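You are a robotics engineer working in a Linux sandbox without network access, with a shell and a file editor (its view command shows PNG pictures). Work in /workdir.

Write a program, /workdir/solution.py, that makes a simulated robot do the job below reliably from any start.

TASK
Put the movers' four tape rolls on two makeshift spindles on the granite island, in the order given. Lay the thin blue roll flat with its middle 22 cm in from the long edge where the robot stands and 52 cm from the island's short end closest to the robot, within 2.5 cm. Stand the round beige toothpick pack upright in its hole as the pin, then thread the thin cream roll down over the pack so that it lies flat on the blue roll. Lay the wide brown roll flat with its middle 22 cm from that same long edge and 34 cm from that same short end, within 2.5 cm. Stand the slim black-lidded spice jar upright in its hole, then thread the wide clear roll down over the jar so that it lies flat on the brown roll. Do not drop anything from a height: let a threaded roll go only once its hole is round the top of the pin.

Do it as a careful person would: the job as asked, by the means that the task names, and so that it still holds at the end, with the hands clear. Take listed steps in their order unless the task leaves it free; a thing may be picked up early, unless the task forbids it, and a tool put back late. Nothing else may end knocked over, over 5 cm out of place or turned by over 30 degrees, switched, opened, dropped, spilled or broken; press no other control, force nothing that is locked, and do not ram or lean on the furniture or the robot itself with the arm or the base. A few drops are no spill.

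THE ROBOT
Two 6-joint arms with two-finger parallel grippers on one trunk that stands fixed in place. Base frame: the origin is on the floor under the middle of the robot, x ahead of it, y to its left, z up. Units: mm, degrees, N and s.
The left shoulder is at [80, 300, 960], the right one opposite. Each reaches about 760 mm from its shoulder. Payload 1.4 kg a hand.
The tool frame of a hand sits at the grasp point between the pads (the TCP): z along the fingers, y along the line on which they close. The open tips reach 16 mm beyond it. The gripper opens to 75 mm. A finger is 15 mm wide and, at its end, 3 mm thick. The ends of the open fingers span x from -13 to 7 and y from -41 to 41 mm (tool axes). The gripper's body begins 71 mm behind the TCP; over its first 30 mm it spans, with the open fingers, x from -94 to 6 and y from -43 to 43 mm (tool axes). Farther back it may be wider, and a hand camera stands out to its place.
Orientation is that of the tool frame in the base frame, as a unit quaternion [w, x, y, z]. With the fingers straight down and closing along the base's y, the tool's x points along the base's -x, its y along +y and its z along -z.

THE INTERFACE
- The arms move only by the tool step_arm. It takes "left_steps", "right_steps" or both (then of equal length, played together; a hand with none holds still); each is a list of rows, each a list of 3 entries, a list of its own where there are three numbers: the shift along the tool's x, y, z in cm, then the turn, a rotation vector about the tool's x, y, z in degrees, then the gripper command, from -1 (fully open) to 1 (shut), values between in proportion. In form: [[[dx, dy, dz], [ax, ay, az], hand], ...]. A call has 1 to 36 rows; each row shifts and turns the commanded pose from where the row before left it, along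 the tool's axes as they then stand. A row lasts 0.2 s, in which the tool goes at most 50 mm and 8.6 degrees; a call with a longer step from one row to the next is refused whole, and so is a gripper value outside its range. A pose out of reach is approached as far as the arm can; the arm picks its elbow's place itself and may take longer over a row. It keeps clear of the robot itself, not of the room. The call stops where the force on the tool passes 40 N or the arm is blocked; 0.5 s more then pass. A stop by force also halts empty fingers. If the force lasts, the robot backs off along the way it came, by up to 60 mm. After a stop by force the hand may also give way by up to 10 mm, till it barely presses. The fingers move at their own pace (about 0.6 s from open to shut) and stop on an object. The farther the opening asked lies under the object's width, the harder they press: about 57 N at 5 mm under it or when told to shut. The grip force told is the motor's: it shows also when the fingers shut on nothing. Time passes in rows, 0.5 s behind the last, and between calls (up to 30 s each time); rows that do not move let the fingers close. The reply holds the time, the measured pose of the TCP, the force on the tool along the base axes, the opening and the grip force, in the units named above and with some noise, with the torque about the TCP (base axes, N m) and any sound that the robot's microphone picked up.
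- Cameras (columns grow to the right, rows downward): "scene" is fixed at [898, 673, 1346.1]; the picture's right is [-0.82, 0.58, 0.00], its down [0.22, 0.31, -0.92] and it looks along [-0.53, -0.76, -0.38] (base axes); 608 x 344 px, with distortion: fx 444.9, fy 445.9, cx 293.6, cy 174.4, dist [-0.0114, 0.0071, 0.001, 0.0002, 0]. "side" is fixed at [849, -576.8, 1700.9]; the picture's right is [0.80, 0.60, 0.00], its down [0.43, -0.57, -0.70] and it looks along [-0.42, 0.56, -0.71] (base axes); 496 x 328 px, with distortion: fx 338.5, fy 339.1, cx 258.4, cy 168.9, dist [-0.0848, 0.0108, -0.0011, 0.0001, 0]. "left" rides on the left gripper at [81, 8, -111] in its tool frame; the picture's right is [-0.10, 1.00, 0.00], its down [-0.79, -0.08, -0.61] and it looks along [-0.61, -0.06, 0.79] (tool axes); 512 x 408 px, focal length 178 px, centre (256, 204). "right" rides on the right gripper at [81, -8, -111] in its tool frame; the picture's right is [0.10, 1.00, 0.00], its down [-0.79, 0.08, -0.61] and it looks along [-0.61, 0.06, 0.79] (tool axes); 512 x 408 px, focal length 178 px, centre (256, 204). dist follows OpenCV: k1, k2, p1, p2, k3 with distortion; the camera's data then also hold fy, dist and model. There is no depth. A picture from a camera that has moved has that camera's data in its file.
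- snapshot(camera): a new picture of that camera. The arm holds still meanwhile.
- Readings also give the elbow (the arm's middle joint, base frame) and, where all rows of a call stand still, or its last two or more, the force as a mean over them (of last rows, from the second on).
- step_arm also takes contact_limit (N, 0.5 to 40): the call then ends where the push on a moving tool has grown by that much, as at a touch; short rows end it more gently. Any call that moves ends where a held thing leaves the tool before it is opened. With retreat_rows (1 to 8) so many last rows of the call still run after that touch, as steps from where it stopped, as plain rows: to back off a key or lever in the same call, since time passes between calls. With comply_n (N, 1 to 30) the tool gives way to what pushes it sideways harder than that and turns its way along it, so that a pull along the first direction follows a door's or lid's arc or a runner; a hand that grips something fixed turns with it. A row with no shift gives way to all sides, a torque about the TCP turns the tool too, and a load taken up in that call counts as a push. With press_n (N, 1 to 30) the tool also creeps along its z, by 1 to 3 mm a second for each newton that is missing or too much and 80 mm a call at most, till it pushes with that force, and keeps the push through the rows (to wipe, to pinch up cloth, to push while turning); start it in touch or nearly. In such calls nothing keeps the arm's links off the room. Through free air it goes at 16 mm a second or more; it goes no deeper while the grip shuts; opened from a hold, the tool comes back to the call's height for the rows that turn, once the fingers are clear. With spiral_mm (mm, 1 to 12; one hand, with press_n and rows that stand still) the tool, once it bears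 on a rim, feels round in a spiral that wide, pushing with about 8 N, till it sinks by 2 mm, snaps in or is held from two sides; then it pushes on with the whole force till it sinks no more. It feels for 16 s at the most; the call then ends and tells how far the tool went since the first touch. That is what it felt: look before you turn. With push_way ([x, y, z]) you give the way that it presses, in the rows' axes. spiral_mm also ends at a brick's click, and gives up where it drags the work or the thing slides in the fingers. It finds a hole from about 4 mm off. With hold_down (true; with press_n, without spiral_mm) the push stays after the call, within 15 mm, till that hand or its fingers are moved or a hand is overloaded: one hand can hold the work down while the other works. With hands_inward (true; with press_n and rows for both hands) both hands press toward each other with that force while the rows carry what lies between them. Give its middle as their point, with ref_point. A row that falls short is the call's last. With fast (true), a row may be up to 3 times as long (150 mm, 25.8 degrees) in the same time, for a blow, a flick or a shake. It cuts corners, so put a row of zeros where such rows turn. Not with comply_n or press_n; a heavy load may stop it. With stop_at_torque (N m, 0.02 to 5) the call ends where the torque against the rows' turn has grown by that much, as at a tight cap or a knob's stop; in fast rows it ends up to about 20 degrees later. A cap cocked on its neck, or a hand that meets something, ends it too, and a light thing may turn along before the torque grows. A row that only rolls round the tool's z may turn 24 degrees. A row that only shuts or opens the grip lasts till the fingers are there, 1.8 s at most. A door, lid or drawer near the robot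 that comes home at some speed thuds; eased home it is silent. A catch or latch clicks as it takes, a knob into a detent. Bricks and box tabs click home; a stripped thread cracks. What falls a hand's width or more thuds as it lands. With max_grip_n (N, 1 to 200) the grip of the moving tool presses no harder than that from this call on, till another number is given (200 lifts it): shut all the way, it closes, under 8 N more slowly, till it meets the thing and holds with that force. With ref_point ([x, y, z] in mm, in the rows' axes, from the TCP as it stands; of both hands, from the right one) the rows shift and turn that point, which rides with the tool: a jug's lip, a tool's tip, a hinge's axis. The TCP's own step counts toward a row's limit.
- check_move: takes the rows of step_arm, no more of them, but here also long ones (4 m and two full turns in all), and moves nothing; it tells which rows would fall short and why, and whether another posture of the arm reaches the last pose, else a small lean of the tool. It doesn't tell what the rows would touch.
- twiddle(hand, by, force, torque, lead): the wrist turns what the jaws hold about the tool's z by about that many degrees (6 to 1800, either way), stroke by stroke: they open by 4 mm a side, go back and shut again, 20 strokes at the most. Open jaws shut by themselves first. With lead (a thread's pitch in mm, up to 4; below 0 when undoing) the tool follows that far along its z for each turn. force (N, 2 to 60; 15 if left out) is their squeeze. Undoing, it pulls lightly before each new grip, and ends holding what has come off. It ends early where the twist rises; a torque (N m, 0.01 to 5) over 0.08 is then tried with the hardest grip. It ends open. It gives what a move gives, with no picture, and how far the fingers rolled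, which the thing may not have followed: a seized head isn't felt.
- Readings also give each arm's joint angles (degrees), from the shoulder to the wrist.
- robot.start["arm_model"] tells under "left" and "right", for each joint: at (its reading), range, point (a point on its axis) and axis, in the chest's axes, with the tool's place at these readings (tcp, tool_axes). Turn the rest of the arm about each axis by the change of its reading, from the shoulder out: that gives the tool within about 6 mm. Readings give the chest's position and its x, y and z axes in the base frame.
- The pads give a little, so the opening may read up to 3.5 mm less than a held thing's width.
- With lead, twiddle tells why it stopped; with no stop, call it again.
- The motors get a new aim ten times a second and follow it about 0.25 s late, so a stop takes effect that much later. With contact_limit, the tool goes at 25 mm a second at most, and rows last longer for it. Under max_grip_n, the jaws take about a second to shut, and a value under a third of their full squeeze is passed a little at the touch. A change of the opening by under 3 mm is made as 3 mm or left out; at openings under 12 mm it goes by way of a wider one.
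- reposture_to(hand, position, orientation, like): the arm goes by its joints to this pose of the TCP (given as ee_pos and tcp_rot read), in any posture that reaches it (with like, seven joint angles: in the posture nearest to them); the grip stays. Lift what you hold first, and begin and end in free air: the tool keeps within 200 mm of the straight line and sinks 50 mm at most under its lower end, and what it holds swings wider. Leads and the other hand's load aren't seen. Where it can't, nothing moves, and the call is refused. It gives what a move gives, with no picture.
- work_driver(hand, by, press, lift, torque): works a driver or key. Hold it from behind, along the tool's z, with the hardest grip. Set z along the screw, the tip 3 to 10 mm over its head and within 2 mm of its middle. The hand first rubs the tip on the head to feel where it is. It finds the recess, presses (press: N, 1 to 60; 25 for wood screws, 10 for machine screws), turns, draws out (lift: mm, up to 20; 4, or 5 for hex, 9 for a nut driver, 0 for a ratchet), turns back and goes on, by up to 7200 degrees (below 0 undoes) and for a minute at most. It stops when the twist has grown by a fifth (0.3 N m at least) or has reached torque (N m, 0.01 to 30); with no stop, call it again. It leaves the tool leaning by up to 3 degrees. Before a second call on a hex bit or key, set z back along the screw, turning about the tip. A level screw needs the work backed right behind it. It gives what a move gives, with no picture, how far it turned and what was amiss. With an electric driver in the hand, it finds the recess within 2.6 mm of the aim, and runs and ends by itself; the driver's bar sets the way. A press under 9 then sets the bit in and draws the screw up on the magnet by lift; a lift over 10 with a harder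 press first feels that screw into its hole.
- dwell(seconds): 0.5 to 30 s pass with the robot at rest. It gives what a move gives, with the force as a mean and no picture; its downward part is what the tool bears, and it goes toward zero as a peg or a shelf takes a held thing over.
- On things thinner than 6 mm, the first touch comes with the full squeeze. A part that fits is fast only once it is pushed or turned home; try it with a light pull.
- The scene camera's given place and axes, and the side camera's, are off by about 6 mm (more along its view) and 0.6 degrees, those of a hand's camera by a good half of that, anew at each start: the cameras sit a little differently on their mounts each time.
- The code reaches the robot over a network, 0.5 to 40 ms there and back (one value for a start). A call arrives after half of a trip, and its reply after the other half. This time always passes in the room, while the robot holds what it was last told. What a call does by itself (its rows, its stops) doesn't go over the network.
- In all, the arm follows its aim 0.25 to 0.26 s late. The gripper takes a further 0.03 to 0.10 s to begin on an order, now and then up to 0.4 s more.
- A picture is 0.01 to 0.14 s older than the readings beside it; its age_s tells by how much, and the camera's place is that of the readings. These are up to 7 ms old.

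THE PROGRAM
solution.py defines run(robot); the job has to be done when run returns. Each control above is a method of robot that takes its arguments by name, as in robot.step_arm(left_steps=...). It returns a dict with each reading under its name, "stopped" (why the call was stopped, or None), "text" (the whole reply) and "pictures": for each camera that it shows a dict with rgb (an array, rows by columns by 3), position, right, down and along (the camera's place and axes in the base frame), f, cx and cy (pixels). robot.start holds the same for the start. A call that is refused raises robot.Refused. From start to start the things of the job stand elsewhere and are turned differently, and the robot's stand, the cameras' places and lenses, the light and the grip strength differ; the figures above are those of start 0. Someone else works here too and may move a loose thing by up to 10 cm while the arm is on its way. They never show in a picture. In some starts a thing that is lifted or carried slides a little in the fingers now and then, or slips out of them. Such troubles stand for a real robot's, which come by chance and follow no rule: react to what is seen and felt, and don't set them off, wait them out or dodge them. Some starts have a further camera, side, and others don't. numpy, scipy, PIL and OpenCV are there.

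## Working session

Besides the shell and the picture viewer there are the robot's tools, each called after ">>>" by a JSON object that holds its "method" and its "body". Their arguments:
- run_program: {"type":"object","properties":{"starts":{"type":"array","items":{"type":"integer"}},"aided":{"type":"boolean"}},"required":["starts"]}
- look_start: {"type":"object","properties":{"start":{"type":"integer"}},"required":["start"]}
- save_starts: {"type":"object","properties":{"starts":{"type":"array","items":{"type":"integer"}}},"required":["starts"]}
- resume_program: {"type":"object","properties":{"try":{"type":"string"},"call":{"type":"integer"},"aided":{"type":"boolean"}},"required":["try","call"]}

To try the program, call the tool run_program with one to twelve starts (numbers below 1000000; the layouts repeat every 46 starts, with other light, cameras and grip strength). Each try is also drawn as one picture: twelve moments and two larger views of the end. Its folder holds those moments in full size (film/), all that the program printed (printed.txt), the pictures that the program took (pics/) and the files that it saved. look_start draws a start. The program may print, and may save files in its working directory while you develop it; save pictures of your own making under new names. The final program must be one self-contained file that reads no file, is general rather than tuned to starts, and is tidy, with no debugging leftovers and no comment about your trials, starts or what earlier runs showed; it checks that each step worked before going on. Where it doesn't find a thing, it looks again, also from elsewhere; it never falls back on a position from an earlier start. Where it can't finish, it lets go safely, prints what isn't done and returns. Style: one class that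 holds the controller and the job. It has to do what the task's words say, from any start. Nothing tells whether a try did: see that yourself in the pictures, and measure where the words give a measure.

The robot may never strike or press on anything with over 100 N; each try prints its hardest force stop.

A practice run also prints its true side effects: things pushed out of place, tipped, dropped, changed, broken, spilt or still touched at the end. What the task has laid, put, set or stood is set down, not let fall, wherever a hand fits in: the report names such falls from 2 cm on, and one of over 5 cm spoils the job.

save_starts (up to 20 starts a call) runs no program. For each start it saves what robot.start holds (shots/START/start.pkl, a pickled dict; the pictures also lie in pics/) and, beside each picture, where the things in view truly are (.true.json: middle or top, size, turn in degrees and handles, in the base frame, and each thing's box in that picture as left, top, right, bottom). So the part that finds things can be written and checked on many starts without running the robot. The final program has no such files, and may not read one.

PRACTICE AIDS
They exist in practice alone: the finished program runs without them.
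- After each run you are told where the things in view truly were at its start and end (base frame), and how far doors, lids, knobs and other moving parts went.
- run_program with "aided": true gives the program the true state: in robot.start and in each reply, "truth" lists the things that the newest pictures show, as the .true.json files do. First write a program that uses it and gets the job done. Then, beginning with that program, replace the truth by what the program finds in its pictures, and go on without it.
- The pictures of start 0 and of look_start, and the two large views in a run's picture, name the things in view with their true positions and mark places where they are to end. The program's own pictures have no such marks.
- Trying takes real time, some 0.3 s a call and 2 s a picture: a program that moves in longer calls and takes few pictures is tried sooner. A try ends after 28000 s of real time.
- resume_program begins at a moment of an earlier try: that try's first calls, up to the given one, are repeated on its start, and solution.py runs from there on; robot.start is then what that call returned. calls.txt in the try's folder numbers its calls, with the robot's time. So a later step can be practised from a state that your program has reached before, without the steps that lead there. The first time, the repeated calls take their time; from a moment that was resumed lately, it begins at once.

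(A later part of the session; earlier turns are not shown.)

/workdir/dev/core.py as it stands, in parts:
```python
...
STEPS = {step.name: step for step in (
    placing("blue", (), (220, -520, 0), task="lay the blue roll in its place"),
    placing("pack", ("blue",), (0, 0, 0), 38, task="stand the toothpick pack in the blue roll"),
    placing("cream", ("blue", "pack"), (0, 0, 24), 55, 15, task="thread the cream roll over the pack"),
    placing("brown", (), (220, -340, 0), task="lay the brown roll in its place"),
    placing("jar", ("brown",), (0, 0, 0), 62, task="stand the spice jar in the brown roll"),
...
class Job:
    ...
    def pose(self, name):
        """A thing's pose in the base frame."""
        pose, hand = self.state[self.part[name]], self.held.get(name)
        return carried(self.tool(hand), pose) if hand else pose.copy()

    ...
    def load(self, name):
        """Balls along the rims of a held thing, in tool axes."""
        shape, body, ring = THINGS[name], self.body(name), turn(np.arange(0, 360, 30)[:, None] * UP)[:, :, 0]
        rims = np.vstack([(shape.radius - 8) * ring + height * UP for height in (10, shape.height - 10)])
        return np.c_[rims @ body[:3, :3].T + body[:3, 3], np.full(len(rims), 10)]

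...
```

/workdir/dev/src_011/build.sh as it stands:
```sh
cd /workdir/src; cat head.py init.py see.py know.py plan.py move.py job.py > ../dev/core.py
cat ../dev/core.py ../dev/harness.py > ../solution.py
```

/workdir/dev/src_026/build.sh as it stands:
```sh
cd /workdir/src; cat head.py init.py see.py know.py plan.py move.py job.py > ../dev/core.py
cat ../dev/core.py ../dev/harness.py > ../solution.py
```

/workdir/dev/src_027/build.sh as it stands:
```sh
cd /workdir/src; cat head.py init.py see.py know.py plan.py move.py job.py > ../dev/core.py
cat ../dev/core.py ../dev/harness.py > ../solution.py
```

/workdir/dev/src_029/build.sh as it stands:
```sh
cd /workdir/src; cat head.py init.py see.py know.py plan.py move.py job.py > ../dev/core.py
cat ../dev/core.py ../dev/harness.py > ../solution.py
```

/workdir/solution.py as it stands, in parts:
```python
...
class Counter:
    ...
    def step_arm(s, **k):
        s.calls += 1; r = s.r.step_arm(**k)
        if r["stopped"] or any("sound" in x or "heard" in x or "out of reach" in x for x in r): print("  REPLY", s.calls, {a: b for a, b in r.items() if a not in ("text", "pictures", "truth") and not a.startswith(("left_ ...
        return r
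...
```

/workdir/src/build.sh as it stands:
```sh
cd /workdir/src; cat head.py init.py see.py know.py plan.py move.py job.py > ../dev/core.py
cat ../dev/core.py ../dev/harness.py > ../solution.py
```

>>> {"method": "run_program", "body": {"starts": [162,184,190,200,202,208,209,210,214,217], "aided": false}}

```text
start 162: the program ran to its end; ended at 318 s after 322 calls; force stops 0; side effects: none; picture: runs/031_start162/film.png
truly, at the start (base frame, mm): masking tape roll middle [514.0, -197.0, 926.0], turned 37.0 degrees; near corner of the island top [540.0, -50.0, 914.0], turned -90.0 degrees; toothpick pack middle [730.0, -210.0, 947.0], turned -90.0 degrees; masking tape roll middle [650.0, -320.0, 926.0], turned -90.0 degrees; packing tape roll middle [430.0, 95.0, 938.0], turned 165.0 degrees; paprika jar middle [745.0, 44.0, 964.0], turned 32.0 degrees; packing tape roll middle [651.0, 247.0, 938.0], turned 178.0 degrees; cutlery top drawer middle [599.0, 40.0, 769.0], slid to 0.0 (shut 0.0, open 430.0)
truly, at the end (base frame, mm): masking tape roll middle [604.0, -146.0, 926.0], turned 45.0 degrees; near corner of the island top [540.0, -50.0, 914.0], turned -90.0 degrees; toothpick pack middle [606.0, -147.0, 947.0], turned -81.0 degrees; masking tape roll middle [604.0, -142.0, 950.0], turned -70.0 degrees; packing tape roll middle [602.0, 34.0, 938.0], turned 168.0 degrees; paprika jar middle [610.0, 27.0, 964.0], turned 36.0 degrees; packing tape roll middle [609.0, 30.0, 986.0], turned 175.0 degrees
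truly, parts that move: cutlery top drawer slides from 0 (shut) to 430 (open) mm: 0 at the start, 0 to 0 on the way, 0 at the end; cutlery second drawer slides from 0 (shut) to 430 (open) mm: 0 at the start, 0 to 0 on the way, 0 at the end; wipes tub lid turns from 0 (shut) to 110 (open) degrees: -0 at the start, -0 to -0 on the way, -0 at the end; toddler drawer slides from 0 (shut) to 430 (open) mm: 0 at the start, 0 to 0 on the way, 0 at the end
Setback: the blue is not where it was
Both spindles are done.
VERDICT

start 184: the program ran to its end; ended at 293 s after 297 calls; force stops 0; side effects: none; picture: runs/031_start184/film.png
truly, at the start (base frame, mm): masking tape roll middle [392.0, -105.0, 926.0], turned -57.0 degrees; near corner of the island top [490.0, 50.0, 914.0], turned -90.0 degrees; toothpick pack middle [685.0, -110.0, 947.0], turned -90.0 degrees; masking tape roll middle [606.0, -233.0, 926.0], turned 87.0 degrees; packing tape roll middle [398.0, 236.0, 938.0], turned 177.0 degrees; paprika jar middle [640.0, 101.0, 964.0], turned -4.0 degrees; packing tape roll middle [597.0, 298.0, 938.0], turned -87.0 degrees; cutlery top drawer middle [549.0, 140.0, 769.0], slid to 0.0 (shut 0.0, open 430.0); toddler drawer middle [547.0, -560.0, 768.0], slid to 0.0 (shut 0.0, open 430.0); drinking glass middle [670.0, -450.0, 969.0], turned -90.0 degrees
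truly, at the end (base frame, mm): masking tape roll middle [554.0, -44.0, 926.0], turned -55.0 degrees; near corner of the island top [490.0, 50.0, 914.0], turned -90.0 degrees; toothpick pack middle [558.0, -47.0, 947.0], turned -79.0 degrees; masking tape roll middle [558.0, -45.0, 950.0], turned 110.0 degrees; packing tape roll middle [550.0, 136.0, 938.0], turned 172.0 degrees; paprika jar middle [552.0, 136.0, 964.0], turned -4.0 degrees; packing tape roll middle [551.0, 134.0, 986.0], turned -129.0 degrees; drinking glass middle [670.0, -450.0, 969.0], turned -90.0 degrees; drinking glass middle [680.0, -550.0, 969.0], turned -90.0 degrees; toddler drawer middle [547.0, -560.0, 768.0], slid to 0.0 (shut 0.0, open 430.0)
truly, parts that move: cutlery top drawer slides from 0 (shut) to 430 (open) mm: 0 at the start, 0 to 0 on the way, 0 at the end; toddler drawer slides from 0 (shut) to 430 (open) mm: 0 at the start, 0 to 0 on the way, 0 at the end; wipes tub lid turns from 0 (shut) to 110 (open) degrees: -0 at the start, -0 to -0 on the way, -0 at the end
Both spindles are done.
VERDICT

start 190: the program ran to its end; ended at 295 s after 301 calls; force stops 0; side effects: none; picture: runs/031_start190/film.png
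truly, at the start (base frame, mm): masking tape roll middle [455.0, -253.0, 926.0], turned 48.0 degrees; near corner of the island top [540.0, 0.0, 914.0], turned -90.0 degrees; toothpick pack middle [700.0, -217.0, 947.0], turned -90.0 degrees; masking tape roll middle [620.0, -327.0, 926.0], turned -90.0 degrees; packing tape roll middle [473.0, 95.0, 938.0], turned -73.0 degrees; paprika jar middle [726.0, 96.0, 964.0], turned 65.0 degrees; packing tape roll middle [632.0, 286.0, 938.0], turned 136.0 degrees; cutlery top drawer middle [599.0, 90.0, 769.0], slid to 0.0 (shut 0.0, open 430.0); toddler drawer middle [597.0, -610.0, 768.0], slid to 0.0 (shut 0.0, open 430.0)
truly, at the end (base frame, mm): masking tape roll middle [602.0, -92.0, 926.0], turned 63.0 degrees; near corner of the island top [540.0, 0.0, 914.0], turned -90.0 degrees; toothpick pack middle [604.0, -94.0, 947.0], turned -77.0 degrees; masking tape roll middle [602.0, -91.0, 950.0], turned -52.0 degrees; packing tape roll middle [605.0, 88.0, 938.0], turned -69.0 degrees; paprika jar middle [607.0, 87.0, 964.0], turned 81.0 degrees; packing tape roll middle [605.0, 84.0, 986.0], turned 116.0 degrees; drinking glass middle [720.0, -500.0, 969.0], turned -90.0 degrees
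truly, parts that move: cutlery top drawer slides from 0 (shut) to 430 (open) mm: 0 at the start, 0 to 0 on the way, 0 at the end; toddler drawer slides from 0 (shut) to 430 (open) mm: 0 at the start, 0 to 0 on the way, 0 at the end; cutlery second drawer slides from 0 (shut) to 430 (open) mm: 0 at the start, 0 to 0 on the way, 0 at the end; wipes tub lid turns from 0 (shut) to 110 (open) degrees: -0 at the start, -0 to -0 on the way, -0 at the end
Both spindles are done.
VERDICT

start 200: the program ran to its end; ended at 338 s after 351 calls; force stops 0; side effects: none; picture: runs/031_start200/film.png
truly, at the start (base frame, mm): masking tape roll middle [493.0, -284.0, 926.0], turned 5.0 degrees; near corner of the island top [490.0, -150.0, 914.0], turned -90.0 degrees; toothpick pack middle [650.0, -281.0, 947.0], turned -90.0 degrees; masking tape roll middle [593.0, -446.0, 926.0], turned 19.0 degrees; packing tape roll middle [503.0, -8.0, 938.0], turned 38.0 degrees; paprika jar middle [758.0, 85.0, 964.0], turned -11.0 degrees; packing tape roll middle [570.0, 149.0, 938.0], turned -90.0 degrees
truly, at the end (base frame, mm): masking tape roll middle [554.0, -245.0, 926.0], turned 28.0 degrees; near corner of the island top [490.0, -150.0, 914.0], turned -90.0 degrees; toothpick pack middle [557.0, -247.0, 947.0], turned -87.0 degrees; masking tape roll middle [555.0, -243.0, 950.0], turned 34.0 degrees; packing tape roll middle [552.0, -65.0, 938.0], turned 16.0 degrees; paprika jar middle [554.0, -67.0, 964.0], turned -30.0 degrees; packing tape roll middle [552.0, -72.0, 986.0], turned -124.0 degrees; drinking glass middle [670.0, -650.0, 969.0], turned -90.0 degrees
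truly, parts that move: cutlery top drawer slides from 0 (shut) to 430 (open) mm: 0 at the start, 0 to 0 on the way, 0 at the end; cutlery second drawer slides from 0 (shut) to 430 (open) mm: 0 at the start, 0 to 0 on the way, 0 at the end; wipes tub lid turns from 0 (shut) to 110 (open) degrees: -0 at the start, -0 to -0 on the way, -0 at the end; toddler drawer slides from 0 (shut) to 430 (open) mm: 0 at the start, 0 to 0 on the way, 0 at the end
PICK clear left cost 52 
Both spindles are done.
VERDICT

start 202: the program ran to its end; ended at 326 s after 337 calls; force stops 0; side effects: none; picture: runs/031_start202/film.png
truly, at the start (base frame, mm): masking tape roll middle [519.0, -146.0, 926.0], turned -85.0 degrees; near corner of the island top [540.0, -50.0, 914.0], turned -90.0 degrees; toothpick pack middle [735.0, -210.0, 947.0], turned -90.0 degrees; masking tape roll middle [655.0, -320.0, 926.0], turned -90.0 degrees; packing tape roll middle [484.0, 174.0, 938.0], turned -104.0 degrees; paprika jar middle [714.0, 41.0, 964.0], turned 92.0 degrees; packing tape roll middle [643.0, 248.0, 938.0], turned -150.0 degrees; cutlery top drawer middle [599.0, 40.0, 769.0], slid to 0.0 (shut 0.0, open 430.0)
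truly, at the end (base frame, mm): masking tape roll middle [602.0, -142.0, 926.0], turned -87.0 degrees; near corner of the island top [540.0, -50.0, 914.0], turned -90.0 degrees; toothpick pack middle [604.0, -143.0, 947.0], turned -81.0 degrees; masking tape roll middle [602.0, -139.0, 950.0], turned -57.0 degrees; packing tape roll middle [602.0, 38.0, 938.0], turned -116.0 degrees; paprika jar middle [604.0, 33.0, 964.0], turned 108.0 degrees; packing tape roll middle [603.0, 32.0, 986.0], turned 180.0 degrees; drinking glass middle [720.0, -550.0, 969.0], turned -90.0 degrees
truly, parts that move: cutlery top drawer slides from 0 (shut) to 430 (open) mm: 0 at the start, 0 to 0 on the way, 0 at the end; cutlery second drawer slides from 0 (shut) to 430 (open) mm: 0 at the start, 0 to 0 on the way, 0 at the end; wipes tub lid turns from 0 (shut) to 110 (open) degrees: -0 at the start, -0 to -0 on the way, -0 at the end; toddler drawer slides from 0 (shut) to 430 (open) mm: 0 at the start, 0 to 0 on the way, 0 at the end
Setback: the cream is not where it was
Both spindles are done.
VERDICT

start 208: the program ran to its end; ended at 304 s after 315 calls; force stops 0; side effects: none; picture: runs/031_start208/film.png
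truly, at the start (base frame, mm): masking tape roll middle [514.0, -197.0, 926.0], turned 37.0 degrees; near corner of the island top [540.0, -50.0, 914.0], turned -90.0 degrees; toothpick pack middle [730.0, -210.0, 947.0], turned -90.0 degrees; masking tape roll middle [650.0, -320.0, 926.0], turned -90.0 degrees; packing tape roll middle [430.0, 95.0, 938.0], turned 165.0 degrees; paprika jar middle [745.0, 44.0, 964.0], turned 32.0 degrees; packing tape roll middle [651.0, 247.0, 938.0], turned 178.0 degrees; cutlery top drawer middle [599.0, 40.0, 769.0], slid to 0.0 (shut 0.0, open 430.0)
truly, at the end (base frame, mm): masking tape roll middle [603.0, -141.0, 926.0], turned 37.0 degrees; near corner of the island top [540.0, -50.0, 914.0], turned -90.0 degrees; toothpick pack middle [607.0, -144.0, 947.0], turned -82.0 degrees; masking tape roll middle [608.0, -142.0, 950.0], turned -70.0 degrees; packing tape roll middle [602.0, 36.0, 938.0], turned 179.0 degrees; paprika jar middle [602.0, 33.0, 964.0], turned 36.0 degrees; packing tape roll middle [601.0, 30.0, 986.0], turned 146.0 degrees; drinking glass middle [720.0, -550.0, 969.0], turned -90.0 degrees
truly, parts that move: cutlery top drawer slides from 0 (shut) to 430 (open) mm: 0 at the start, 0 to 0 on the way, 0 at the end; wipes tub lid turns from 0 (shut) to 110 (open) degrees: -0 at the start, -0 to -0 on the way, -0 at the end; toddler drawer slides from 0 (shut) to 430 (open) mm: 0 at the start, 0 to 0 on the way, 0 at the end
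Both spindles are done.
VERDICT

start 209: the program ran to its end; ended at 309 s after 315 calls; force stops 0; side effects: none; picture: runs/031_start209/film.png
truly, at the start (base frame, mm): masking tape roll middle [447.0, -126.0, 926.0], turned 147.0 degrees; near corner of the island top [490.0, 50.0, 914.0], turned -90.0 degrees; toothpick pack middle [691.0, -110.0, 947.0], turned -90.0 degrees; masking tape roll middle [611.0, -220.0, 926.0], turned -90.0 degrees; packing tape roll middle [374.0, 257.0, 938.0], turned -177.0 degrees; paprika jar middle [660.0, 201.0, 964.0], turned -117.0 degrees; packing tape roll middle [610.0, 332.0, 938.0], turned 110.0 degrees; cutlery top drawer middle [549.0, 140.0, 769.0], slid to 0.0 (shut 0.0, open 430.0); toddler drawer middle [547.0, -560.0, 768.0], slid to 0.0 (shut 0.0, open 430.0); drinking glass middle [670.0, -450.0, 969.0], turned -90.0 degrees
truly, at the end (base frame, mm): masking tape roll middle [552.0, -40.0, 926.0], turned 141.0 degrees; near corner of the island top [490.0, 50.0, 914.0], turned -90.0 degrees; toothpick pack middle [553.0, -42.0, 947.0], turned -79.0 degrees; masking tape roll middle [551.0, -38.0, 950.0], turned -68.0 degrees; packing tape roll middle [550.0, 139.0, 938.0], turned 169.0 degrees; paprika jar middle [552.0, 138.0, 964.0], turned -125.0 degrees; packing tape roll middle [554.0, 135.0, 986.0], turned 86.0 degrees; drinking glass middle [670.0, -450.0, 969.0], turned -90.0 degrees; drinking glass middle [680.0, -550.0, 969.0], turned -90.0 degrees; toddler drawer middle [547.0, -560.0, 768.0], slid to 0.0 (shut 0.0, open 430.0)
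truly, parts that move: cutlery top drawer slides from 0 (shut) to 430 (open) mm: 0 at the start, 0 to 0 on the way, 0 at the end; toddler drawer slides from 0 (shut) to 430 (open) mm: 0 at the start, 0 to 0 on the way, 0 at the end; cutlery second drawer slides from 0 (shut) to 430 (open) mm: 0 at the start, 0 to 0 on the way, 0 at the end; wipes tub lid turns from 0 (shut) to 110 (open) degrees: -0 at the start, -0 to -0 on the way, -0 at the end
Setback: the blue is not where it was
Both spindles are done.
VERDICT

start 210: the program ran to its end; ended at 287 s after 298 calls; force stops 0; side effects: none; picture: runs/031_start210/film.png
truly, at the start (base frame, mm): masking tape roll middle [471.0, -140.0, 926.0], turned 100.0 degrees; near corner of the island top [490.0, 50.0, 914.0], turned -90.0 degrees; toothpick pack middle [706.0, -110.0, 947.0], turned -90.0 degrees; masking tape roll middle [626.0, -220.0, 926.0], turned -90.0 degrees; packing tape roll middle [471.0, 141.0, 938.0], turned -171.0 degrees; paprika jar middle [668.0, 206.0, 964.0], turned 53.0 degrees; packing tape roll middle [545.0, 291.0, 938.0], turned 22.0 degrees; cutlery top drawer middle [549.0, 140.0, 769.0], slid to 0.0 (shut 0.0, open 430.0); toddler drawer middle [547.0, -560.0, 768.0], slid to 0.0 (shut 0.0, open 430.0); drinking glass middle [670.0, -450.0, 969.0], turned -90.0 degrees
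truly, at the end (base frame, mm): masking tape roll middle [551.0, -40.0, 926.0], turned 107.0 degrees; near corner of the island top [490.0, 50.0, 914.0], turned -90.0 degrees; toothpick pack middle [554.0, -41.0, 947.0], turned -68.0 degrees; masking tape roll middle [555.0, -43.0, 950.0], turned -66.0 degrees; packing tape roll middle [552.0, 139.0, 938.0], turned -163.0 degrees; paprika jar middle [552.0, 139.0, 964.0], turned 44.0 degrees; packing tape roll middle [553.0, 137.0, 986.0], turned 16.0 degrees; drinking glass middle [670.0, -450.0, 969.0], turned -90.0 degrees; drinking glass middle [680.0, -550.0, 969.0], turned -90.0 degrees; toddler drawer middle [547.0, -560.0, 768.0], slid to 0.0 (shut 0.0, open 430.0)
truly, parts that move: cutlery top drawer slides from 0 (shut) to 430 (open) mm: 0 at the start, 0 to 0 on the way, 0 at the end; toddler drawer slides from 0 (shut) to 430 (open) mm: 0 at the start, 0 to 0 on the way, 0 at the end; cutlery second drawer slides from 0 (shut) to 430 (open) mm: 0 at the start, 0 to 0 on the way, 0 at the end; wipes tub lid turns from 0 (shut) to 110 (open) degrees: -0 at the start, -0 to -0 on the way, -0 at the end
Both spindles are done.
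VERDICT

start 214: the program ran to its end; ended at 329 s after 337 calls; force stops 0; side effects: none; picture: runs/031_start214/film.png
truly, at the start (base frame, mm): masking tape roll middle [490.0, -246.0, 926.0], turned 176.0 degrees; near corner of the island top [490.0, -50.0, 914.0], turned -90.0 degrees; toothpick pack middle [709.0, -210.0, 947.0], turned -90.0 degrees; masking tape roll middle [629.0, -320.0, 926.0], turned -90.0 degrees; packing tape roll middle [457.0, 48.0, 938.0], turned 166.0 degrees; paprika jar middle [752.0, 226.0, 964.0], turned 54.0 degrees; packing tape roll middle [566.0, 191.0, 938.0], turned -91.0 degrees; cutlery top drawer middle [549.0, 40.0, 769.0], slid to 0.0 (shut 0.0, open 430.0); drinking glass middle [670.0, -550.0, 969.0], turned -90.0 degrees
truly, at the end (base frame, mm): masking tape roll middle [553.0, -141.0, 926.0], turned -171.0 degrees; near corner of the island top [490.0, -50.0, 914.0], turned -90.0 degrees; toothpick pack middle [557.0, -142.0, 947.0], turned -79.0 degrees; masking tape roll middle [557.0, -138.0, 950.0], turned -68.0 degrees; packing tape roll middle [552.0, 38.0, 938.0], turned 174.0 degrees; paprika jar middle [550.0, 38.0, 964.0], turned 43.0 degrees; packing tape roll middle [546.0, 38.0, 986.0], turned -122.0 degrees; drinking glass middle [670.0, -550.0, 969.0], turned -90.0 degrees
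truly, parts that move: cutlery top drawer slides from 0 (shut) to 430 (open) mm: 0 at the start, 0 to 0 on the way, 0 at the end; cutlery second drawer slides from 0 (shut) to 430 (open) mm: 0 at the start, 0 to 0 on the way, 0 at the end; wipes tub lid turns from 0 (shut) to 110 (open) degrees: -0 at the start, -0 to -0 on the way, -0 at the end
  REPLY 105 {'stopped': None, 'clock': 102.8, 'right hand out of reach, approached as far as the arm can': "row 1 (row 1: the arm can't take that pose from this posture; short by 0.0 mm and 5.0 degrees)"}
Both spindles are done.
VERDICT

start 217: the program ran to its end; ended at 312 s after 326 calls; force stops 0; side effects: none; picture: runs/031_start217/film.png
truly, at the start (base frame, mm): masking tape roll middle [505.0, -97.0, 926.0], turned 77.0 degrees; near corner of the island top [540.0, 50.0, 914.0], turned -90.0 degrees; toothpick pack middle [737.0, -110.0, 947.0], turned -90.0 degrees; masking tape roll middle [657.0, -220.0, 926.0], turned -90.0 degrees; packing tape roll middle [540.0, 168.0, 938.0], turned -85.0 degrees; paprika jar middle [732.0, 76.0, 964.0], turned 106.0 degrees; packing tape roll middle [621.0, 352.0, 938.0], turned -78.0 degrees; cutlery top drawer middle [599.0, 140.0, 769.0], slid to 0.0 (shut 0.0, open 430.0); toddler drawer middle [597.0, -560.0, 768.0], slid to 0.0 (shut 0.0, open 430.0); drinking glass middle [720.0, -450.0, 969.0], turned -90.0 degrees
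truly, at the end (base frame, mm): masking tape roll middle [601.0, -41.0, 926.0], turned 79.0 degrees; near corner of the island top [540.0, 50.0, 914.0], turned -90.0 degrees; toothpick pack middle [605.0, -44.0, 947.0], turned -80.0 degrees; masking tape roll middle [601.0, -41.0, 950.0], turned -71.0 degrees; packing tape roll middle [602.0, 137.0, 938.0], turned -83.0 degrees; paprika jar middle [605.0, 138.0, 964.0], turned 78.0 degrees; packing tape roll middle [604.0, 135.0, 986.0], turned -112.0 degrees; drinking glass middle [720.0, -450.0, 969.0], turned -90.0 degrees; toddler drawer middle [597.0, -560.0, 768.0], slid to 0.0 (shut 0.0, open 430.0); drinking glass middle [730.0, -550.0, 969.0], turned -90.0 degrees
truly, parts that move: cutlery top drawer slides from 0 (shut) to 430 (open) mm: 0 at the start, 0 to 0 on the way, 0 at the end; toddler drawer slides from 0 (shut) to 430 (open) mm: 0 at the start, 0 to 0 on the way, 0 at the end; cutlery second drawer slides from 0 (shut) to 430 (open) mm: 0 at the start, 0 to 0 on the way, 0 at the end; wipes tub lid turns from 0 (shut) to 110 (open) degrees: -0 at the start, -0 to -0 on the way, -0 at the end
Both spindles are done.
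VERDICT
```

```bash
cd /workdir/src; cp -r /workdir/src /workdir/dev/src_031; sh build.sh; cat > ../dev/inject_slip.py <<'E'

class Dev(Dev):
    slipped = False
    def travel(s, hand, goal):
        victim = list(STEPS)[int(np.asarray(s.robot.start['pictures']['scene']['rgb'], np.int64).sum()) % 6]
        if not s.slipped and s.held.get(victim) == hand:
            s.slipped = True; print('Setback (injected) slip of', victim, s.pose(victim))
            row = lambda g, z=0: [[0, 0, 0], [0, 0, 0], g]
            s.robot.step_arm(**{hand + '_steps': [row(-1.0)] * 4 + [row(1.0)] * 3})
        super().travel(hand, goal)
E
cat ../dev/inject_slip.py >> ../solution.py; cd ../dev; python - <<'E'
import pickle,numpy as np,os
from core import STEPS
print({n:list(STEPS)[int(np.asarray(pickle.load(open(f'/workdir/shots/{n}/start.pkl','rb'))['pictures']['scene']['rgb'],np.int64).sum())%6] for n in sorted(os.listdir('/workdir/shots'),key=int)})
E
```

```text
{'0': 'cream', '1': 'pack', '2': 'clear', '3': 'cream', '4': 'pack', '5': 'cream', '6': 'pack', '7': 'cream', '8': 'brown', '9': 'jar', '10': 'jar', '11': 'pack', '12': 'brown', '13': 'clear', '14': 'cream', '15': 'pack', '16': 'cream', '17': 'blue', '18': 'cream', '19': 'blue', '20': 'clear', '21': 'blue', '22': 'clear', '23': 'blue', '24': 'brown', '25': 'jar', '26': 'cream', '27': 'pack', '28': 'cream', '29': 'pack', '30': 'jar', '31': 'clear', '32': 'pack', '33': 'brown'}
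```

>>> {"method": "run_program", "body": {"starts": [0,1,2,8,9,17], "aided": true}}

```text
start 0: the program ran to its end; ended at 344 s after 352 calls; force stops 0; side effects: none; picture: runs/032_start0/film.png
truly, at the start (base frame, mm): masking tape roll middle [392.0, -105.0, 926.0], turned -57.0 degrees; near corner of the island top [490.0, 50.0, 914.0], turned -90.0 degrees; toothpick pack middle [685.0, -110.0, 947.0], turned -90.0 degrees; masking tape roll middle [606.0, -233.0, 926.0], turned 87.0 degrees; packing tape roll middle [398.0, 236.0, 938.0], turned 177.0 degrees; paprika jar middle [640.0, 101.0, 964.0], turned -4.0 degrees; packing tape roll middle [597.0, 298.0, 938.0], turned -87.0 degrees; cutlery top drawer middle [549.0, 140.0, 769.0], slid to 0.0 (shut 0.0, open 430.0); toddler drawer middle [547.0, -560.0, 768.0], slid to 0.0 (shut 0.0, open 430.0); drinking glass middle [670.0, -450.0, 969.0], turned -90.0 degrees
truly, at the end (base frame, mm): masking tape roll middle [553.0, -42.0, 926.0], turned -57.0 degrees; near corner of the island top [490.0, 50.0, 914.0], turned -90.0 degrees; toothpick pack middle [557.0, -43.0, 947.0], turned -80.0 degrees; masking tape roll middle [555.0, -41.0, 950.0], turned 107.0 degrees; packing tape roll middle [552.0, 137.0, 938.0], turned 173.0 degrees; paprika jar middle [551.0, 138.0, 964.0], turned -4.0 degrees; packing tape roll middle [550.0, 135.0, 986.0], turned -117.0 degrees; drinking glass middle [670.0, -450.0, 969.0], turned -90.0 degrees; drinking glass middle [680.0, -550.0, 969.0], turned -90.0 degrees; toddler drawer middle [547.0, -560.0, 768.0], slid to 0.0 (shut 0.0, open 430.0)
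truly, parts that move: cutlery top drawer slides from 0 (shut) to 430 (open) mm: 0 at the start, 0 to 0 on the way, 0 at the end; toddler drawer slides from 0 (shut) to 430 (open) mm: 0 at the start, 0 to 0 on the way, 0 at the end; cutlery second drawer slides from 0 (shut) to 430 (open) mm: 0 at the start, 0 to 0 on the way, 0 at the end; wipes tub lid turns from 0 (shut) to 110 (open) degrees: -0 at the start, -0 to -0 on the way, -0 at the end
Setback (injected) slip of cream [ 609.3 -234.6  948.4    0.     0.     1. ]
Setback: the cream has slipped out of the fingers
Both spindles are done.
VERDICT mask(3,-2,12) mask(5,-1,36) toot(7,-3,33) pack(2,-3,24) pack(0,-5,72) papr(1,-2,50)

start 1: the program ran to its end; ended at 348 s after 354 calls; force stops 0; side effects: none; picture: runs/032_start1/film.png
truly, at the start (base frame, mm): masking tape roll middle [450.0, -153.0, 926.0], turned 84.0 degrees; near corner of the island top [490.0, -50.0, 914.0], turned -90.0 degrees; toothpick pack middle [650.0, -140.0, 947.0], turned -90.0 degrees; masking tape roll middle [497.0, -336.0, 926.0], turned -103.0 degrees; packing tape roll middle [449.0, 118.0, 938.0], turned 111.0 degrees; paprika jar middle [652.0, 149.0, 964.0], turned -172.0 degrees; packing tape roll middle [570.0, 290.0, 938.0], turned -90.0 degrees; cutlery top drawer middle [549.0, 40.0, 769.0], slid to 0.0 (shut 0.0, open 430.0); drinking glass middle [670.0, -550.0, 969.0], turned -90.0 degrees
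truly, at the end (base frame, mm): masking tape roll middle [553.0, -143.0, 926.0], turned 85.0 degrees; near corner of the island top [490.0, -50.0, 914.0], turned -90.0 degrees; toothpick pack middle [555.0, -147.0, 947.0], turned -90.0 degrees; masking tape roll middle [554.0, -143.0, 950.0], turned -79.0 degrees; packing tape roll middle [553.0, 35.0, 938.0], turned 106.0 degrees; paprika jar middle [551.0, 34.0, 964.0], turned 174.0 degrees; packing tape roll middle [552.0, 30.0, 986.0], turned -118.0 degrees; drinking glass middle [670.0, -550.0, 969.0], turned -90.0 degrees; drinking glass middle [680.0, -650.0, 969.0], turned -90.0 degrees
truly, parts that move: cutlery top drawer slides from 0 (shut) to 430 (open) mm: 0 at the start, 0 to 0 on the way, 0 at the end; cutlery second drawer slides from 0 (shut) to 430 (open) mm: 0 at the start, 0 to 0 on the way, 0 at the end
Setback: the blue is not where it was
Setback (injected) slip of pack [ 650.2 -140.3  949.1    0.    -0.     1. ]
Setback: the pack has slipped out of the fingers
Both spindles are done.
VERDICT mask(3,-3,12) mask(4,-3,36) toot(5,-7,33) pack(3,-5,24) pack(2,-10,72) papr(1,-6,50)

start 2: the program ran to its end; ended at 329 s after 332 calls; force stops 0; side effects: none; picture: runs/032_start2/film.png
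truly, at the start (base frame, mm): masking tape roll middle [487.0, -117.0, 926.0], turned -93.0 degrees; near corner of the island top [490.0, 50.0, 914.0], turned -90.0 degrees; toothpick pack middle [698.0, -110.0, 947.0], turned -90.0 degrees; masking tape roll middle [561.0, -250.0, 926.0], turned -73.0 degrees; packing tape roll middle [415.0, 234.0, 938.0], turned 49.0 degrees; paprika jar middle [695.0, 130.0, 964.0], turned 94.0 degrees; packing tape roll middle [588.0, 301.0, 938.0], turned -176.0 degrees; cutlery top drawer middle [549.0, 140.0, 769.0], slid to 0.0 (shut 0.0, open 430.0); toddler drawer middle [547.0, -560.0, 768.0], slid to 0.0 (shut 0.0, open 430.0); drinking glass middle [670.0, -450.0, 969.0], turned -90.0 degrees
truly, at the end (base frame, mm): masking tape roll middle [551.0, -41.0, 926.0], turned -84.0 degrees; near corner of the island top [490.0, 50.0, 914.0], turned -90.0 degrees; toothpick pack middle [554.0, -44.0, 947.0], turned -80.0 degrees; masking tape roll middle [555.0, -39.0, 950.0], turned -47.0 degrees; packing tape roll middle [551.0, 138.0, 938.0], turned 48.0 degrees; paprika jar middle [549.0, 137.0, 964.0], turned 111.0 degrees; packing tape roll middle [548.0, 135.0, 986.0], turned 144.0 degrees; drinking glass middle [670.0, -450.0, 969.0], turned -90.0 degrees; drinking glass middle [680.0, -550.0, 969.0], turned -90.0 degrees; toddler drawer middle [547.0, -560.0, 768.0], slid to 0.0 (shut 0.0, open 430.0)
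truly, parts that move: cutlery top drawer slides from 0 (shut) to 430 (open) mm: 0 at the start, 0 to 0 on the way, 0 at the end; toddler drawer slides from 0 (shut) to 430 (open) mm: 0 at the start, 0 to 0 on the way, 0 at the end; cutlery second drawer slides from 0 (shut) to 430 (open) mm: 0 at the start, 0 to 0 on the way, 0 at the end; wipes tub lid turns from 0 (shut) to 110 (open) degrees: -0 at the start, -0 to -0 on the way, -0 at the end
Setback (injected) slip of clear [596.8 304.5 950.4   0.   -0.    1. ]
Setback: the clear has slipped out of the fingers
Both spindles are done.
VERDICT mask(1,-1,12) mask(5,1,36) toot(4,-4,33) pack(1,-2,24) pack(-2,-5,72) papr(-1,-3,50)

start 8: the program ran to its end; ended at 341 s after 350 calls; force stops 0; side effects: none; picture: runs/032_start8/film.png
truly, at the start (base frame, mm): masking tape roll middle [430.0, -129.0, 926.0], turned -10.0 degrees; near corner of the island top [490.0, 50.0, 914.0], turned -90.0 degrees; toothpick pack middle [650.0, -81.0, 947.0], turned -90.0 degrees; masking tape roll middle [591.0, -245.0, 926.0], turned -3.0 degrees; packing tape roll middle [456.0, 210.0, 938.0], turned 118.0 degrees; paprika jar middle [703.0, 364.0, 964.0], turned 41.0 degrees; packing tape roll middle [570.0, 349.0, 938.0], turned -90.0 degrees; cutlery top drawer middle [549.0, 140.0, 769.0], slid to 0.0 (shut 0.0, open 430.0); toddler drawer middle [547.0, -560.0, 768.0], slid to 0.0 (shut 0.0, open 430.0); drinking glass middle [670.0, -450.0, 969.0], turned -90.0 degrees
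truly, at the end (base frame, mm): masking tape roll middle [552.0, -43.0, 926.0], turned -3.0 degrees; near corner of the island top [490.0, 50.0, 914.0], turned -90.0 degrees; toothpick pack middle [556.0, -45.0, 947.0], turned -84.0 degrees; masking tape roll middle [554.0, -41.0, 950.0], turned 21.0 degrees; packing tape roll middle [552.0, 136.0, 938.0], turned 113.0 degrees; paprika jar middle [553.0, 134.0, 964.0], turned 56.0 degrees; packing tape roll middle [552.0, 130.0, 986.0], turned -115.0 degrees; drinking glass middle [670.0, -450.0, 969.0], turned -90.0 degrees; drinking glass middle [680.0, -550.0, 969.0], turned -90.0 degrees; toddler drawer middle [547.0, -560.0, 768.0], slid to 0.0 (shut 0.0, open 430.0)
truly, parts that move: cutlery top drawer slides from 0 (shut) to 430 (open) mm: 0 at the start, 0 to 0 on the way, 0 at the end; toddler drawer slides from 0 (shut) to 430 (open) mm: 0 at the start, 0 to 0 on the way, 0 at the end; cutlery second drawer slides from 0 (shut) to 430 (open) mm: 0 at the start, 0 to 0 on the way, 0 at the end; wipes tub lid turns from 0 (shut) to 110 (open) degrees: -0 at the start, -0 to -0 on the way, -0 at the end
Setback: the brown is not where it was
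Setback (injected) slip of brown [543.8 200.7 951.5  -0.   -0.    1. ]
Setback: the brown has slipped out of the fingers
Both spindles are done.
VERDICT mask(2,-3,12) mask(4,-1,36) toot(6,-5,33) pack(2,-4,24) pack(2,-10,72) papr(3,-6,50)

start 9: the program ran to its end; ended at 352 s after 366 calls; force stops 0; side effects: none; picture: runs/032_start9/film.png
truly, at the start (base frame, mm): masking tape roll middle [482.0, -131.0, 926.0], turned -97.0 degrees; near corner of the island top [490.0, 50.0, 914.0], turned -90.0 degrees; toothpick pack middle [650.0, -149.0, 947.0], turned -90.0 degrees; masking tape roll middle [570.0, -259.0, 926.0], turned -90.0 degrees; packing tape roll middle [477.0, 138.0, 938.0], turned 178.0 degrees; paprika jar middle [659.0, 136.0, 964.0], turned -138.0 degrees; packing tape roll middle [561.0, 335.0, 938.0], turned -91.0 degrees; cutlery top drawer middle [549.0, 140.0, 769.0], slid to 0.0 (shut 0.0, open 430.0); toddler drawer middle [547.0, -560.0, 768.0], slid to 0.0 (shut 0.0, open 430.0); drinking glass middle [670.0, -450.0, 969.0], turned -90.0 degrees
truly, at the end (base frame, mm): masking tape roll middle [552.0, -44.0, 926.0], turned -93.0 degrees; near corner of the island top [490.0, 50.0, 914.0], turned -90.0 degrees; toothpick pack middle [555.0, -48.0, 947.0], turned -77.0 degrees; masking tape roll middle [552.0, -42.0, 950.0], turned -66.0 degrees; packing tape roll middle [551.0, 135.0, 938.0], turned -174.0 degrees; paprika jar middle [550.0, 134.0, 964.0], turned -131.0 degrees; packing tape roll middle [551.0, 129.0, 986.0], turned -113.0 degrees; drinking glass middle [670.0, -450.0, 969.0], turned -90.0 degrees; drinking glass middle [680.0, -550.0, 969.0], turned -90.0 degrees; toddler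 drawer middle [547.0, -560.0, 768.0], slid to 0.0 (shut 0.0, open 430.0)
truly, parts that move: cutlery top drawer slides from 0 (shut) to 430 (open) mm: 0 at the start, 0 to 0 on the way, 0 at the end; toddler drawer slides from 0 (shut) to 430 (open) mm: 0 at the start, 0 to 0 on the way, 0 at the end; wipes tub lid turns from 0 (shut) to 110 (open) degrees: -0 at the start, -0 to -0 on the way, -0 at the end
Setback (injected) slip of jar [656.6 134.2 945.4  -0.    0.    1. ]
Setback: the jar has slipped out of the fingers
  REPLY 356 {'stopped': None, 'clock': 342.6, 'left hand out of reach, approached as far as the arm can': "row 1 (row 1: the arm can't take that pose from this posture; short by 0.0 mm and 3.0 degrees)"}
Both spindles are done.
VERDICT mask(2,-4,12) mask(2,-2,36) toot(5,-8,33) pack(1,-5,24) pack(1,-11,72) papr(0,-6,50)

start 17: the program ran to its end; ended at 507 s after 515 calls; force stops 0; side effects: none; picture: runs/032_start17/film.png
truly, at the start (base frame, mm): masking tape roll middle [461.0, -135.0, 926.0], turned -74.0 degrees; near corner of the island top [540.0, 0.0, 914.0], turned -90.0 degrees; toothpick pack middle [736.0, -160.0, 947.0], turned -90.0 degrees; masking tape roll middle [601.0, -283.0, 926.0], turned -174.0 degrees; packing tape roll middle [535.0, 116.0, 938.0], turned -61.0 degrees; paprika jar middle [811.0, 259.0, 964.0], turned -90.0 degrees; packing tape roll middle [659.0, 269.0, 938.0], turned 166.0 degrees; cutlery top drawer middle [599.0, 90.0, 769.0], slid to 0.0 (shut 0.0, open 430.0); toddler drawer middle [597.0, -610.0, 768.0], slid to 0.0 (shut 0.0, open 430.0)
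truly, at the end (base frame, mm): masking tape roll middle [602.0, -92.0, 926.0], turned -76.0 degrees; near corner of the island top [540.0, 0.0, 914.0], turned -90.0 degrees; toothpick pack middle [605.0, -94.0, 947.0], turned -80.0 degrees; masking tape roll middle [600.0, -92.0, 950.0], turned -155.0 degrees; packing tape roll middle [601.0, 89.0, 938.0], turned -61.0 degrees; paprika jar middle [600.0, 89.0, 964.0], turned -110.0 degrees; packing tape roll middle [600.0, 93.0, 986.0], turned 160.0 degrees; drinking glass middle [720.0, -500.0, 969.0], turned -90.0 degrees
truly, parts that move: cutlery top drawer slides from 0 (shut) to 430 (open) mm: 0 at the start, 0 to 0 on the way, 0 at the end; toddler drawer slides from 0 (shut) to 430 (open) mm: 0 at the start, 0 to 0 on the way, 0 at the end; cutlery second drawer slides from 0 (shut) to 430 (open) mm: 0 at the start, 0 to 0 on the way, 0 at the end; wipes tub lid turns from 0 (shut) to 110 (open) degrees: -0 at the start, -0 to -0 on the way, -0 at the end
Setback (injected) slip of blue [ 463.6 -134.5  946.9    0.     0.     1. ]
Setback: the blue has slipped out of the fingers
PICK clear left cost 66 
PICK clear left cost 41 
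PICK clear left cost 38 
Both spindles are done.
VERDICT mask(2,-2,12) mask(0,-2,36) toot(5,-4,33) pack(1,-1,24) pack(0,3,72) papr(0,-1,50)
```

```bash
cd /workdir/src; sh build.sh; cat > ../dev/inject_pack.py <<'E'

class Dev(Dev):
    stage = 0
    def approach(s, step):
        global FAR
        FAR = 660 if step.name == 'pack' and s.stage == 0 else 715
        return super().approach(step)
    def plan(s, steps, *a):
        p = super().plan(steps, *a)
        if s.stage == 0 and steps[0].task and p.name == 'pack': p.cost += 300
        return p
    def hook(s, noose):
        s.stage = 2; print('Setback (none) hooking', noose.hosts); super().hook(noose)
E
cat ../dev/inject_pack.py >> ../solution.py
```

```text
(no output)
```

>>> {"method": "run_program", "body": {"starts": [24,18,33,6], "aided": true}}

```text
start 24: the program ran to its end; ended at 299 s after 284 calls; force stops 0; side effects: tape roll tipped; tape roll on the floor; tape roll doesn't lie flat; picture: runs/033_start24/film.png
truly, at the start (base frame, mm): masking tape roll middle [514.0, -197.0, 926.0], turned 37.0 degrees; near corner of the island top [540.0, -50.0, 914.0], turned -90.0 degrees; toothpick pack middle [730.0, -210.0, 947.0], turned -90.0 degrees; masking tape roll middle [650.0, -320.0, 926.0], turned -90.0 degrees; packing tape roll middle [430.0, 95.0, 938.0], turned 165.0 degrees; paprika jar middle [745.0, 44.0, 964.0], turned 32.0 degrees; packing tape roll middle [651.0, 247.0, 938.0], turned 178.0 degrees; cutlery top drawer middle [599.0, 40.0, 769.0], slid to 0.0 (shut 0.0, open 430.0)
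truly, at the end (base frame, mm): masking tape roll middle [604.0, -143.0, 926.0], turned 40.0 degrees; near corner of the island top [540.0, -50.0, 914.0], turned -90.0 degrees; toothpick pack middle [705.0, -254.0, 947.0], turned -96.0 degrees; masking tape roll middle [461.0, -363.0, 926.0], turned -95.0 degrees; packing tape roll middle [430.0, 95.0, 938.0], turned 165.0 degrees; paprika jar middle [745.0, 44.0, 964.0], turned 32.0 degrees; drinking glass middle [720.0, -550.0, 969.0], turned -90.0 degrees
truly, parts that move: cutlery top drawer slides from 0 (shut) to 430 (open) mm: 0 at the start, 0 to 0 on the way, 0 at the end; wipes tub lid turns from 0 (shut) to 110 (open) degrees: -0 at the start, -0 to -0 on the way, -0 at the end; toddler drawer slides from 0 (shut) to 430 (open) mm: 0 at the start, 0 to 0 on the way, 0 at the end
PICK cream right cost 11
PICK clear left cost 91 
  REPLY 127 {'stopped': None, 'clock': 129.1, 'left hand out of reach, approached as far as the arm can': "row 1 (row 1: the arm can't take that pose from this posture; short by 0.0 mm and 3.0 degrees)"}
PICK clear right cost 66
Setback (none) hooking ('pack',)
  REPLY 234 {'stopped': None, 'clock': 236.4, 'right hand out of reach, approached as far as the arm can': "row 1 (row 1: the arm can't take that pose from this posture; short by 0.0 mm and 5.0 degrees)"}
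  REPLY 239 {'stopped': None, 'clock': 244.0, 'heard': 'thud, thud'}
Stopped: not found: clear
Not done: stand the toothpick pack in the blue roll; thread the cream roll over the pack; lay the brown roll in its place; stand the spice jar in the brown roll; thread the clear roll over the jar
VERDICT mask(4,-3,12) mask(-139,-223,12) toot(105,-114,33) pack(-170,55,24) papr(145,4,50)

start 18: the program ran to its end; ended at 549 s after 557 calls; force stops 0; side effects: none; picture: runs/033_start18/film.png
truly, at the start (base frame, mm): masking tape roll middle [519.0, -146.0, 926.0], turned -85.0 degrees; near corner of the island top [540.0, -50.0, 914.0], turned -90.0 degrees; toothpick pack middle [735.0, -210.0, 947.0], turned -90.0 degrees; masking tape roll middle [655.0, -320.0, 926.0], turned -90.0 degrees; packing tape roll middle [484.0, 174.0, 938.0], turned -104.0 degrees; paprika jar middle [714.0, 41.0, 964.0], turned 92.0 degrees; packing tape roll middle [643.0, 248.0, 938.0], turned -150.0 degrees; cutlery top drawer middle [599.0, 40.0, 769.0], slid to 0.0 (shut 0.0, open 430.0)
truly, at the end (base frame, mm): masking tape roll middle [602.0, -143.0, 926.0], turned -88.0 degrees; near corner of the island top [540.0, -50.0, 914.0], turned -90.0 degrees; toothpick pack middle [603.0, -144.0, 947.0], turned -72.0 degrees; masking tape roll middle [599.0, -140.0, 950.0], turned -83.0 degrees; packing tape roll middle [604.0, 37.0, 938.0], turned -127.0 degrees; paprika jar middle [603.0, 36.0, 964.0], turned 108.0 degrees; packing tape roll middle [604.0, 39.0, 986.0], turned -149.0 degrees; drinking glass middle [720.0, -550.0, 969.0], turned -90.0 degrees
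truly, parts that move: cutlery top drawer slides from 0 (shut) to 430 (open) mm: 0 at the start, 0 to 0 on the way, 0 at the end; cutlery second drawer slides from 0 (shut) to 430 (open) mm: 0 at the start, 0 to 0 on the way, 0 at the end; wipes tub lid turns from 0 (shut) to 110 (open) degrees: -0 at the start, -0 to -0 on the way, -0 at the end; toddler drawer slides from 0 (shut) to 430 (open) mm: 0 at the start, 0 to 0 on the way, 0 at the end
PICK cream right cost 11
PICK clear left cost 91 
PICK clear right cost 65
Setback (none) hooking ('pack',)
PICK clear left cost 31 
  REPLY 545 {'stopped': None, 'clock': 536.4, 'left hand out of reach, approached as far as the arm can': "row 1 (row 1: the arm can't take that pose from this posture; short by 0.0 mm and 3.0 degrees)"}
Both spindles are done.
VERDICT mask(2,-3,12) mask(-1,0,36) toot(3,-4,33) pack(4,-3,24) pack(4,-1,72) papr(3,-4,50)

start 33: the program ran to its end; ended at 504 s after 508 calls; force stops 0; side effects: none; picture: runs/033_start33/film.png
truly, at the start (base frame, mm): masking tape roll middle [505.0, -97.0, 926.0], turned 77.0 degrees; near corner of the island top [540.0, 50.0, 914.0], turned -90.0 degrees; toothpick pack middle [737.0, -110.0, 947.0], turned -90.0 degrees; masking tape roll middle [657.0, -220.0, 926.0], turned -90.0 degrees; packing tape roll middle [540.0, 168.0, 938.0], turned -85.0 degrees; paprika jar middle [732.0, 76.0, 964.0], turned 106.0 degrees; packing tape roll middle [621.0, 352.0, 938.0], turned -78.0 degrees; cutlery top drawer middle [599.0, 140.0, 769.0], slid to 0.0 (shut 0.0, open 430.0); toddler drawer middle [597.0, -560.0, 768.0], slid to 0.0 (shut 0.0, open 430.0); drinking glass middle [720.0, -450.0, 969.0], turned -90.0 degrees
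truly, at the end (base frame, mm): masking tape roll middle [603.0, -42.0, 926.0], turned 79.0 degrees; near corner of the island top [540.0, 50.0, 914.0], turned -90.0 degrees; toothpick pack middle [605.0, -44.0, 947.0], turned -79.0 degrees; masking tape roll middle [602.0, -41.0, 950.0], turned -61.0 degrees; packing tape roll middle [601.0, 136.0, 938.0], turned -74.0 degrees; paprika jar middle [605.0, 137.0, 964.0], turned 77.0 degrees; packing tape roll middle [607.0, 139.0, 986.0], turned -112.0 degrees; drinking glass middle [720.0, -450.0, 969.0], turned -90.0 degrees; toddler drawer middle [597.0, -560.0, 768.0], slid to 0.0 (shut 0.0, open 430.0); drinking glass middle [730.0, -550.0, 969.0], turned -90.0 degrees
truly, parts that move: cutlery top drawer slides from 0 (shut) to 430 (open) mm: 0 at the start, 0 to 0 on the way, 0 at the end; toddler drawer slides from 0 (shut) to 430 (open) mm: 0 at the start, 0 to 0 on the way, 0 at the end; cutlery second drawer slides from 0 (shut) to 430 (open) mm: 0 at the start, 0 to 0 on the way, 0 at the end; wipes tub lid turns from 0 (shut) to 110 (open) degrees: -0 at the start, -0 to -0 on the way, -0 at the end
PICK cream right cost 11
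PICK clear left cost 89 
PICK clear right cost 65
Setback (none) hooking ('pack',)
Setback: the clear does not go down
PICK clear left cost 30 
Both spindles are done.
VERDICT mask(3,-2,12) mask(2,-1,36) toot(5,-4,33) pack(1,-4,24) pack(7,-1,72) papr(5,-3,50)

start 6: the program ran to its end; ended at 296 s after 295 calls; force stops 0; side effects: none; picture: runs/033_start6/film.png
truly, at the start (base frame, mm): masking tape roll middle [455.0, -253.0, 926.0], turned 48.0 degrees; near corner of the island top [540.0, 0.0, 914.0], turned -90.0 degrees; toothpick pack middle [700.0, -217.0, 947.0], turned -90.0 degrees; masking tape roll middle [620.0, -327.0, 926.0], turned -90.0 degrees; packing tape roll middle [473.0, 95.0, 938.0], turned -73.0 degrees; paprika jar middle [726.0, 96.0, 964.0], turned 65.0 degrees; packing tape roll middle [632.0, 286.0, 938.0], turned 136.0 degrees; cutlery top drawer middle [599.0, 90.0, 769.0], slid to 0.0 (shut 0.0, open 430.0); toddler drawer middle [597.0, -610.0, 768.0], slid to 0.0 (shut 0.0, open 430.0)
truly, at the end (base frame, mm): masking tape roll middle [598.0, -92.0, 926.0], turned 65.0 degrees; near corner of the island top [540.0, 0.0, 914.0], turned -90.0 degrees; toothpick pack middle [601.0, -92.0, 947.0], turned -76.0 degrees; masking tape roll middle [603.0, -88.0, 950.0], turned -65.0 degrees; packing tape roll middle [601.0, 88.0, 938.0], turned -64.0 degrees; paprika jar middle [602.0, 85.0, 964.0], turned 81.0 degrees; packing tape roll middle [603.0, 81.0, 986.0], turned 114.0 degrees; drinking glass middle [720.0, -500.0, 969.0], turned -90.0 degrees
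truly, parts that move: cutlery top drawer slides from 0 (shut) to 430 (open) mm: 0 at the start, 0 to 0 on the way, 0 at the end; toddler drawer slides from 0 (shut) to 430 (open) mm: 0 at the start, 0 to 0 on the way, 0 at the end; cutlery second drawer slides from 0 (shut) to 430 (open) mm: 0 at the start, 0 to 0 on the way, 0 at the end; wipes tub lid turns from 0 (shut) to 110 (open) degrees: -0 at the start, -0 to -0 on the way, -0 at the end
Both spindles are done.
VERDICT mask(-2,-2,12) mask(3,2,36) toot(1,-2,33) pack(1,-2,24) pack(3,-9,72) papr(2,-5,50)
```

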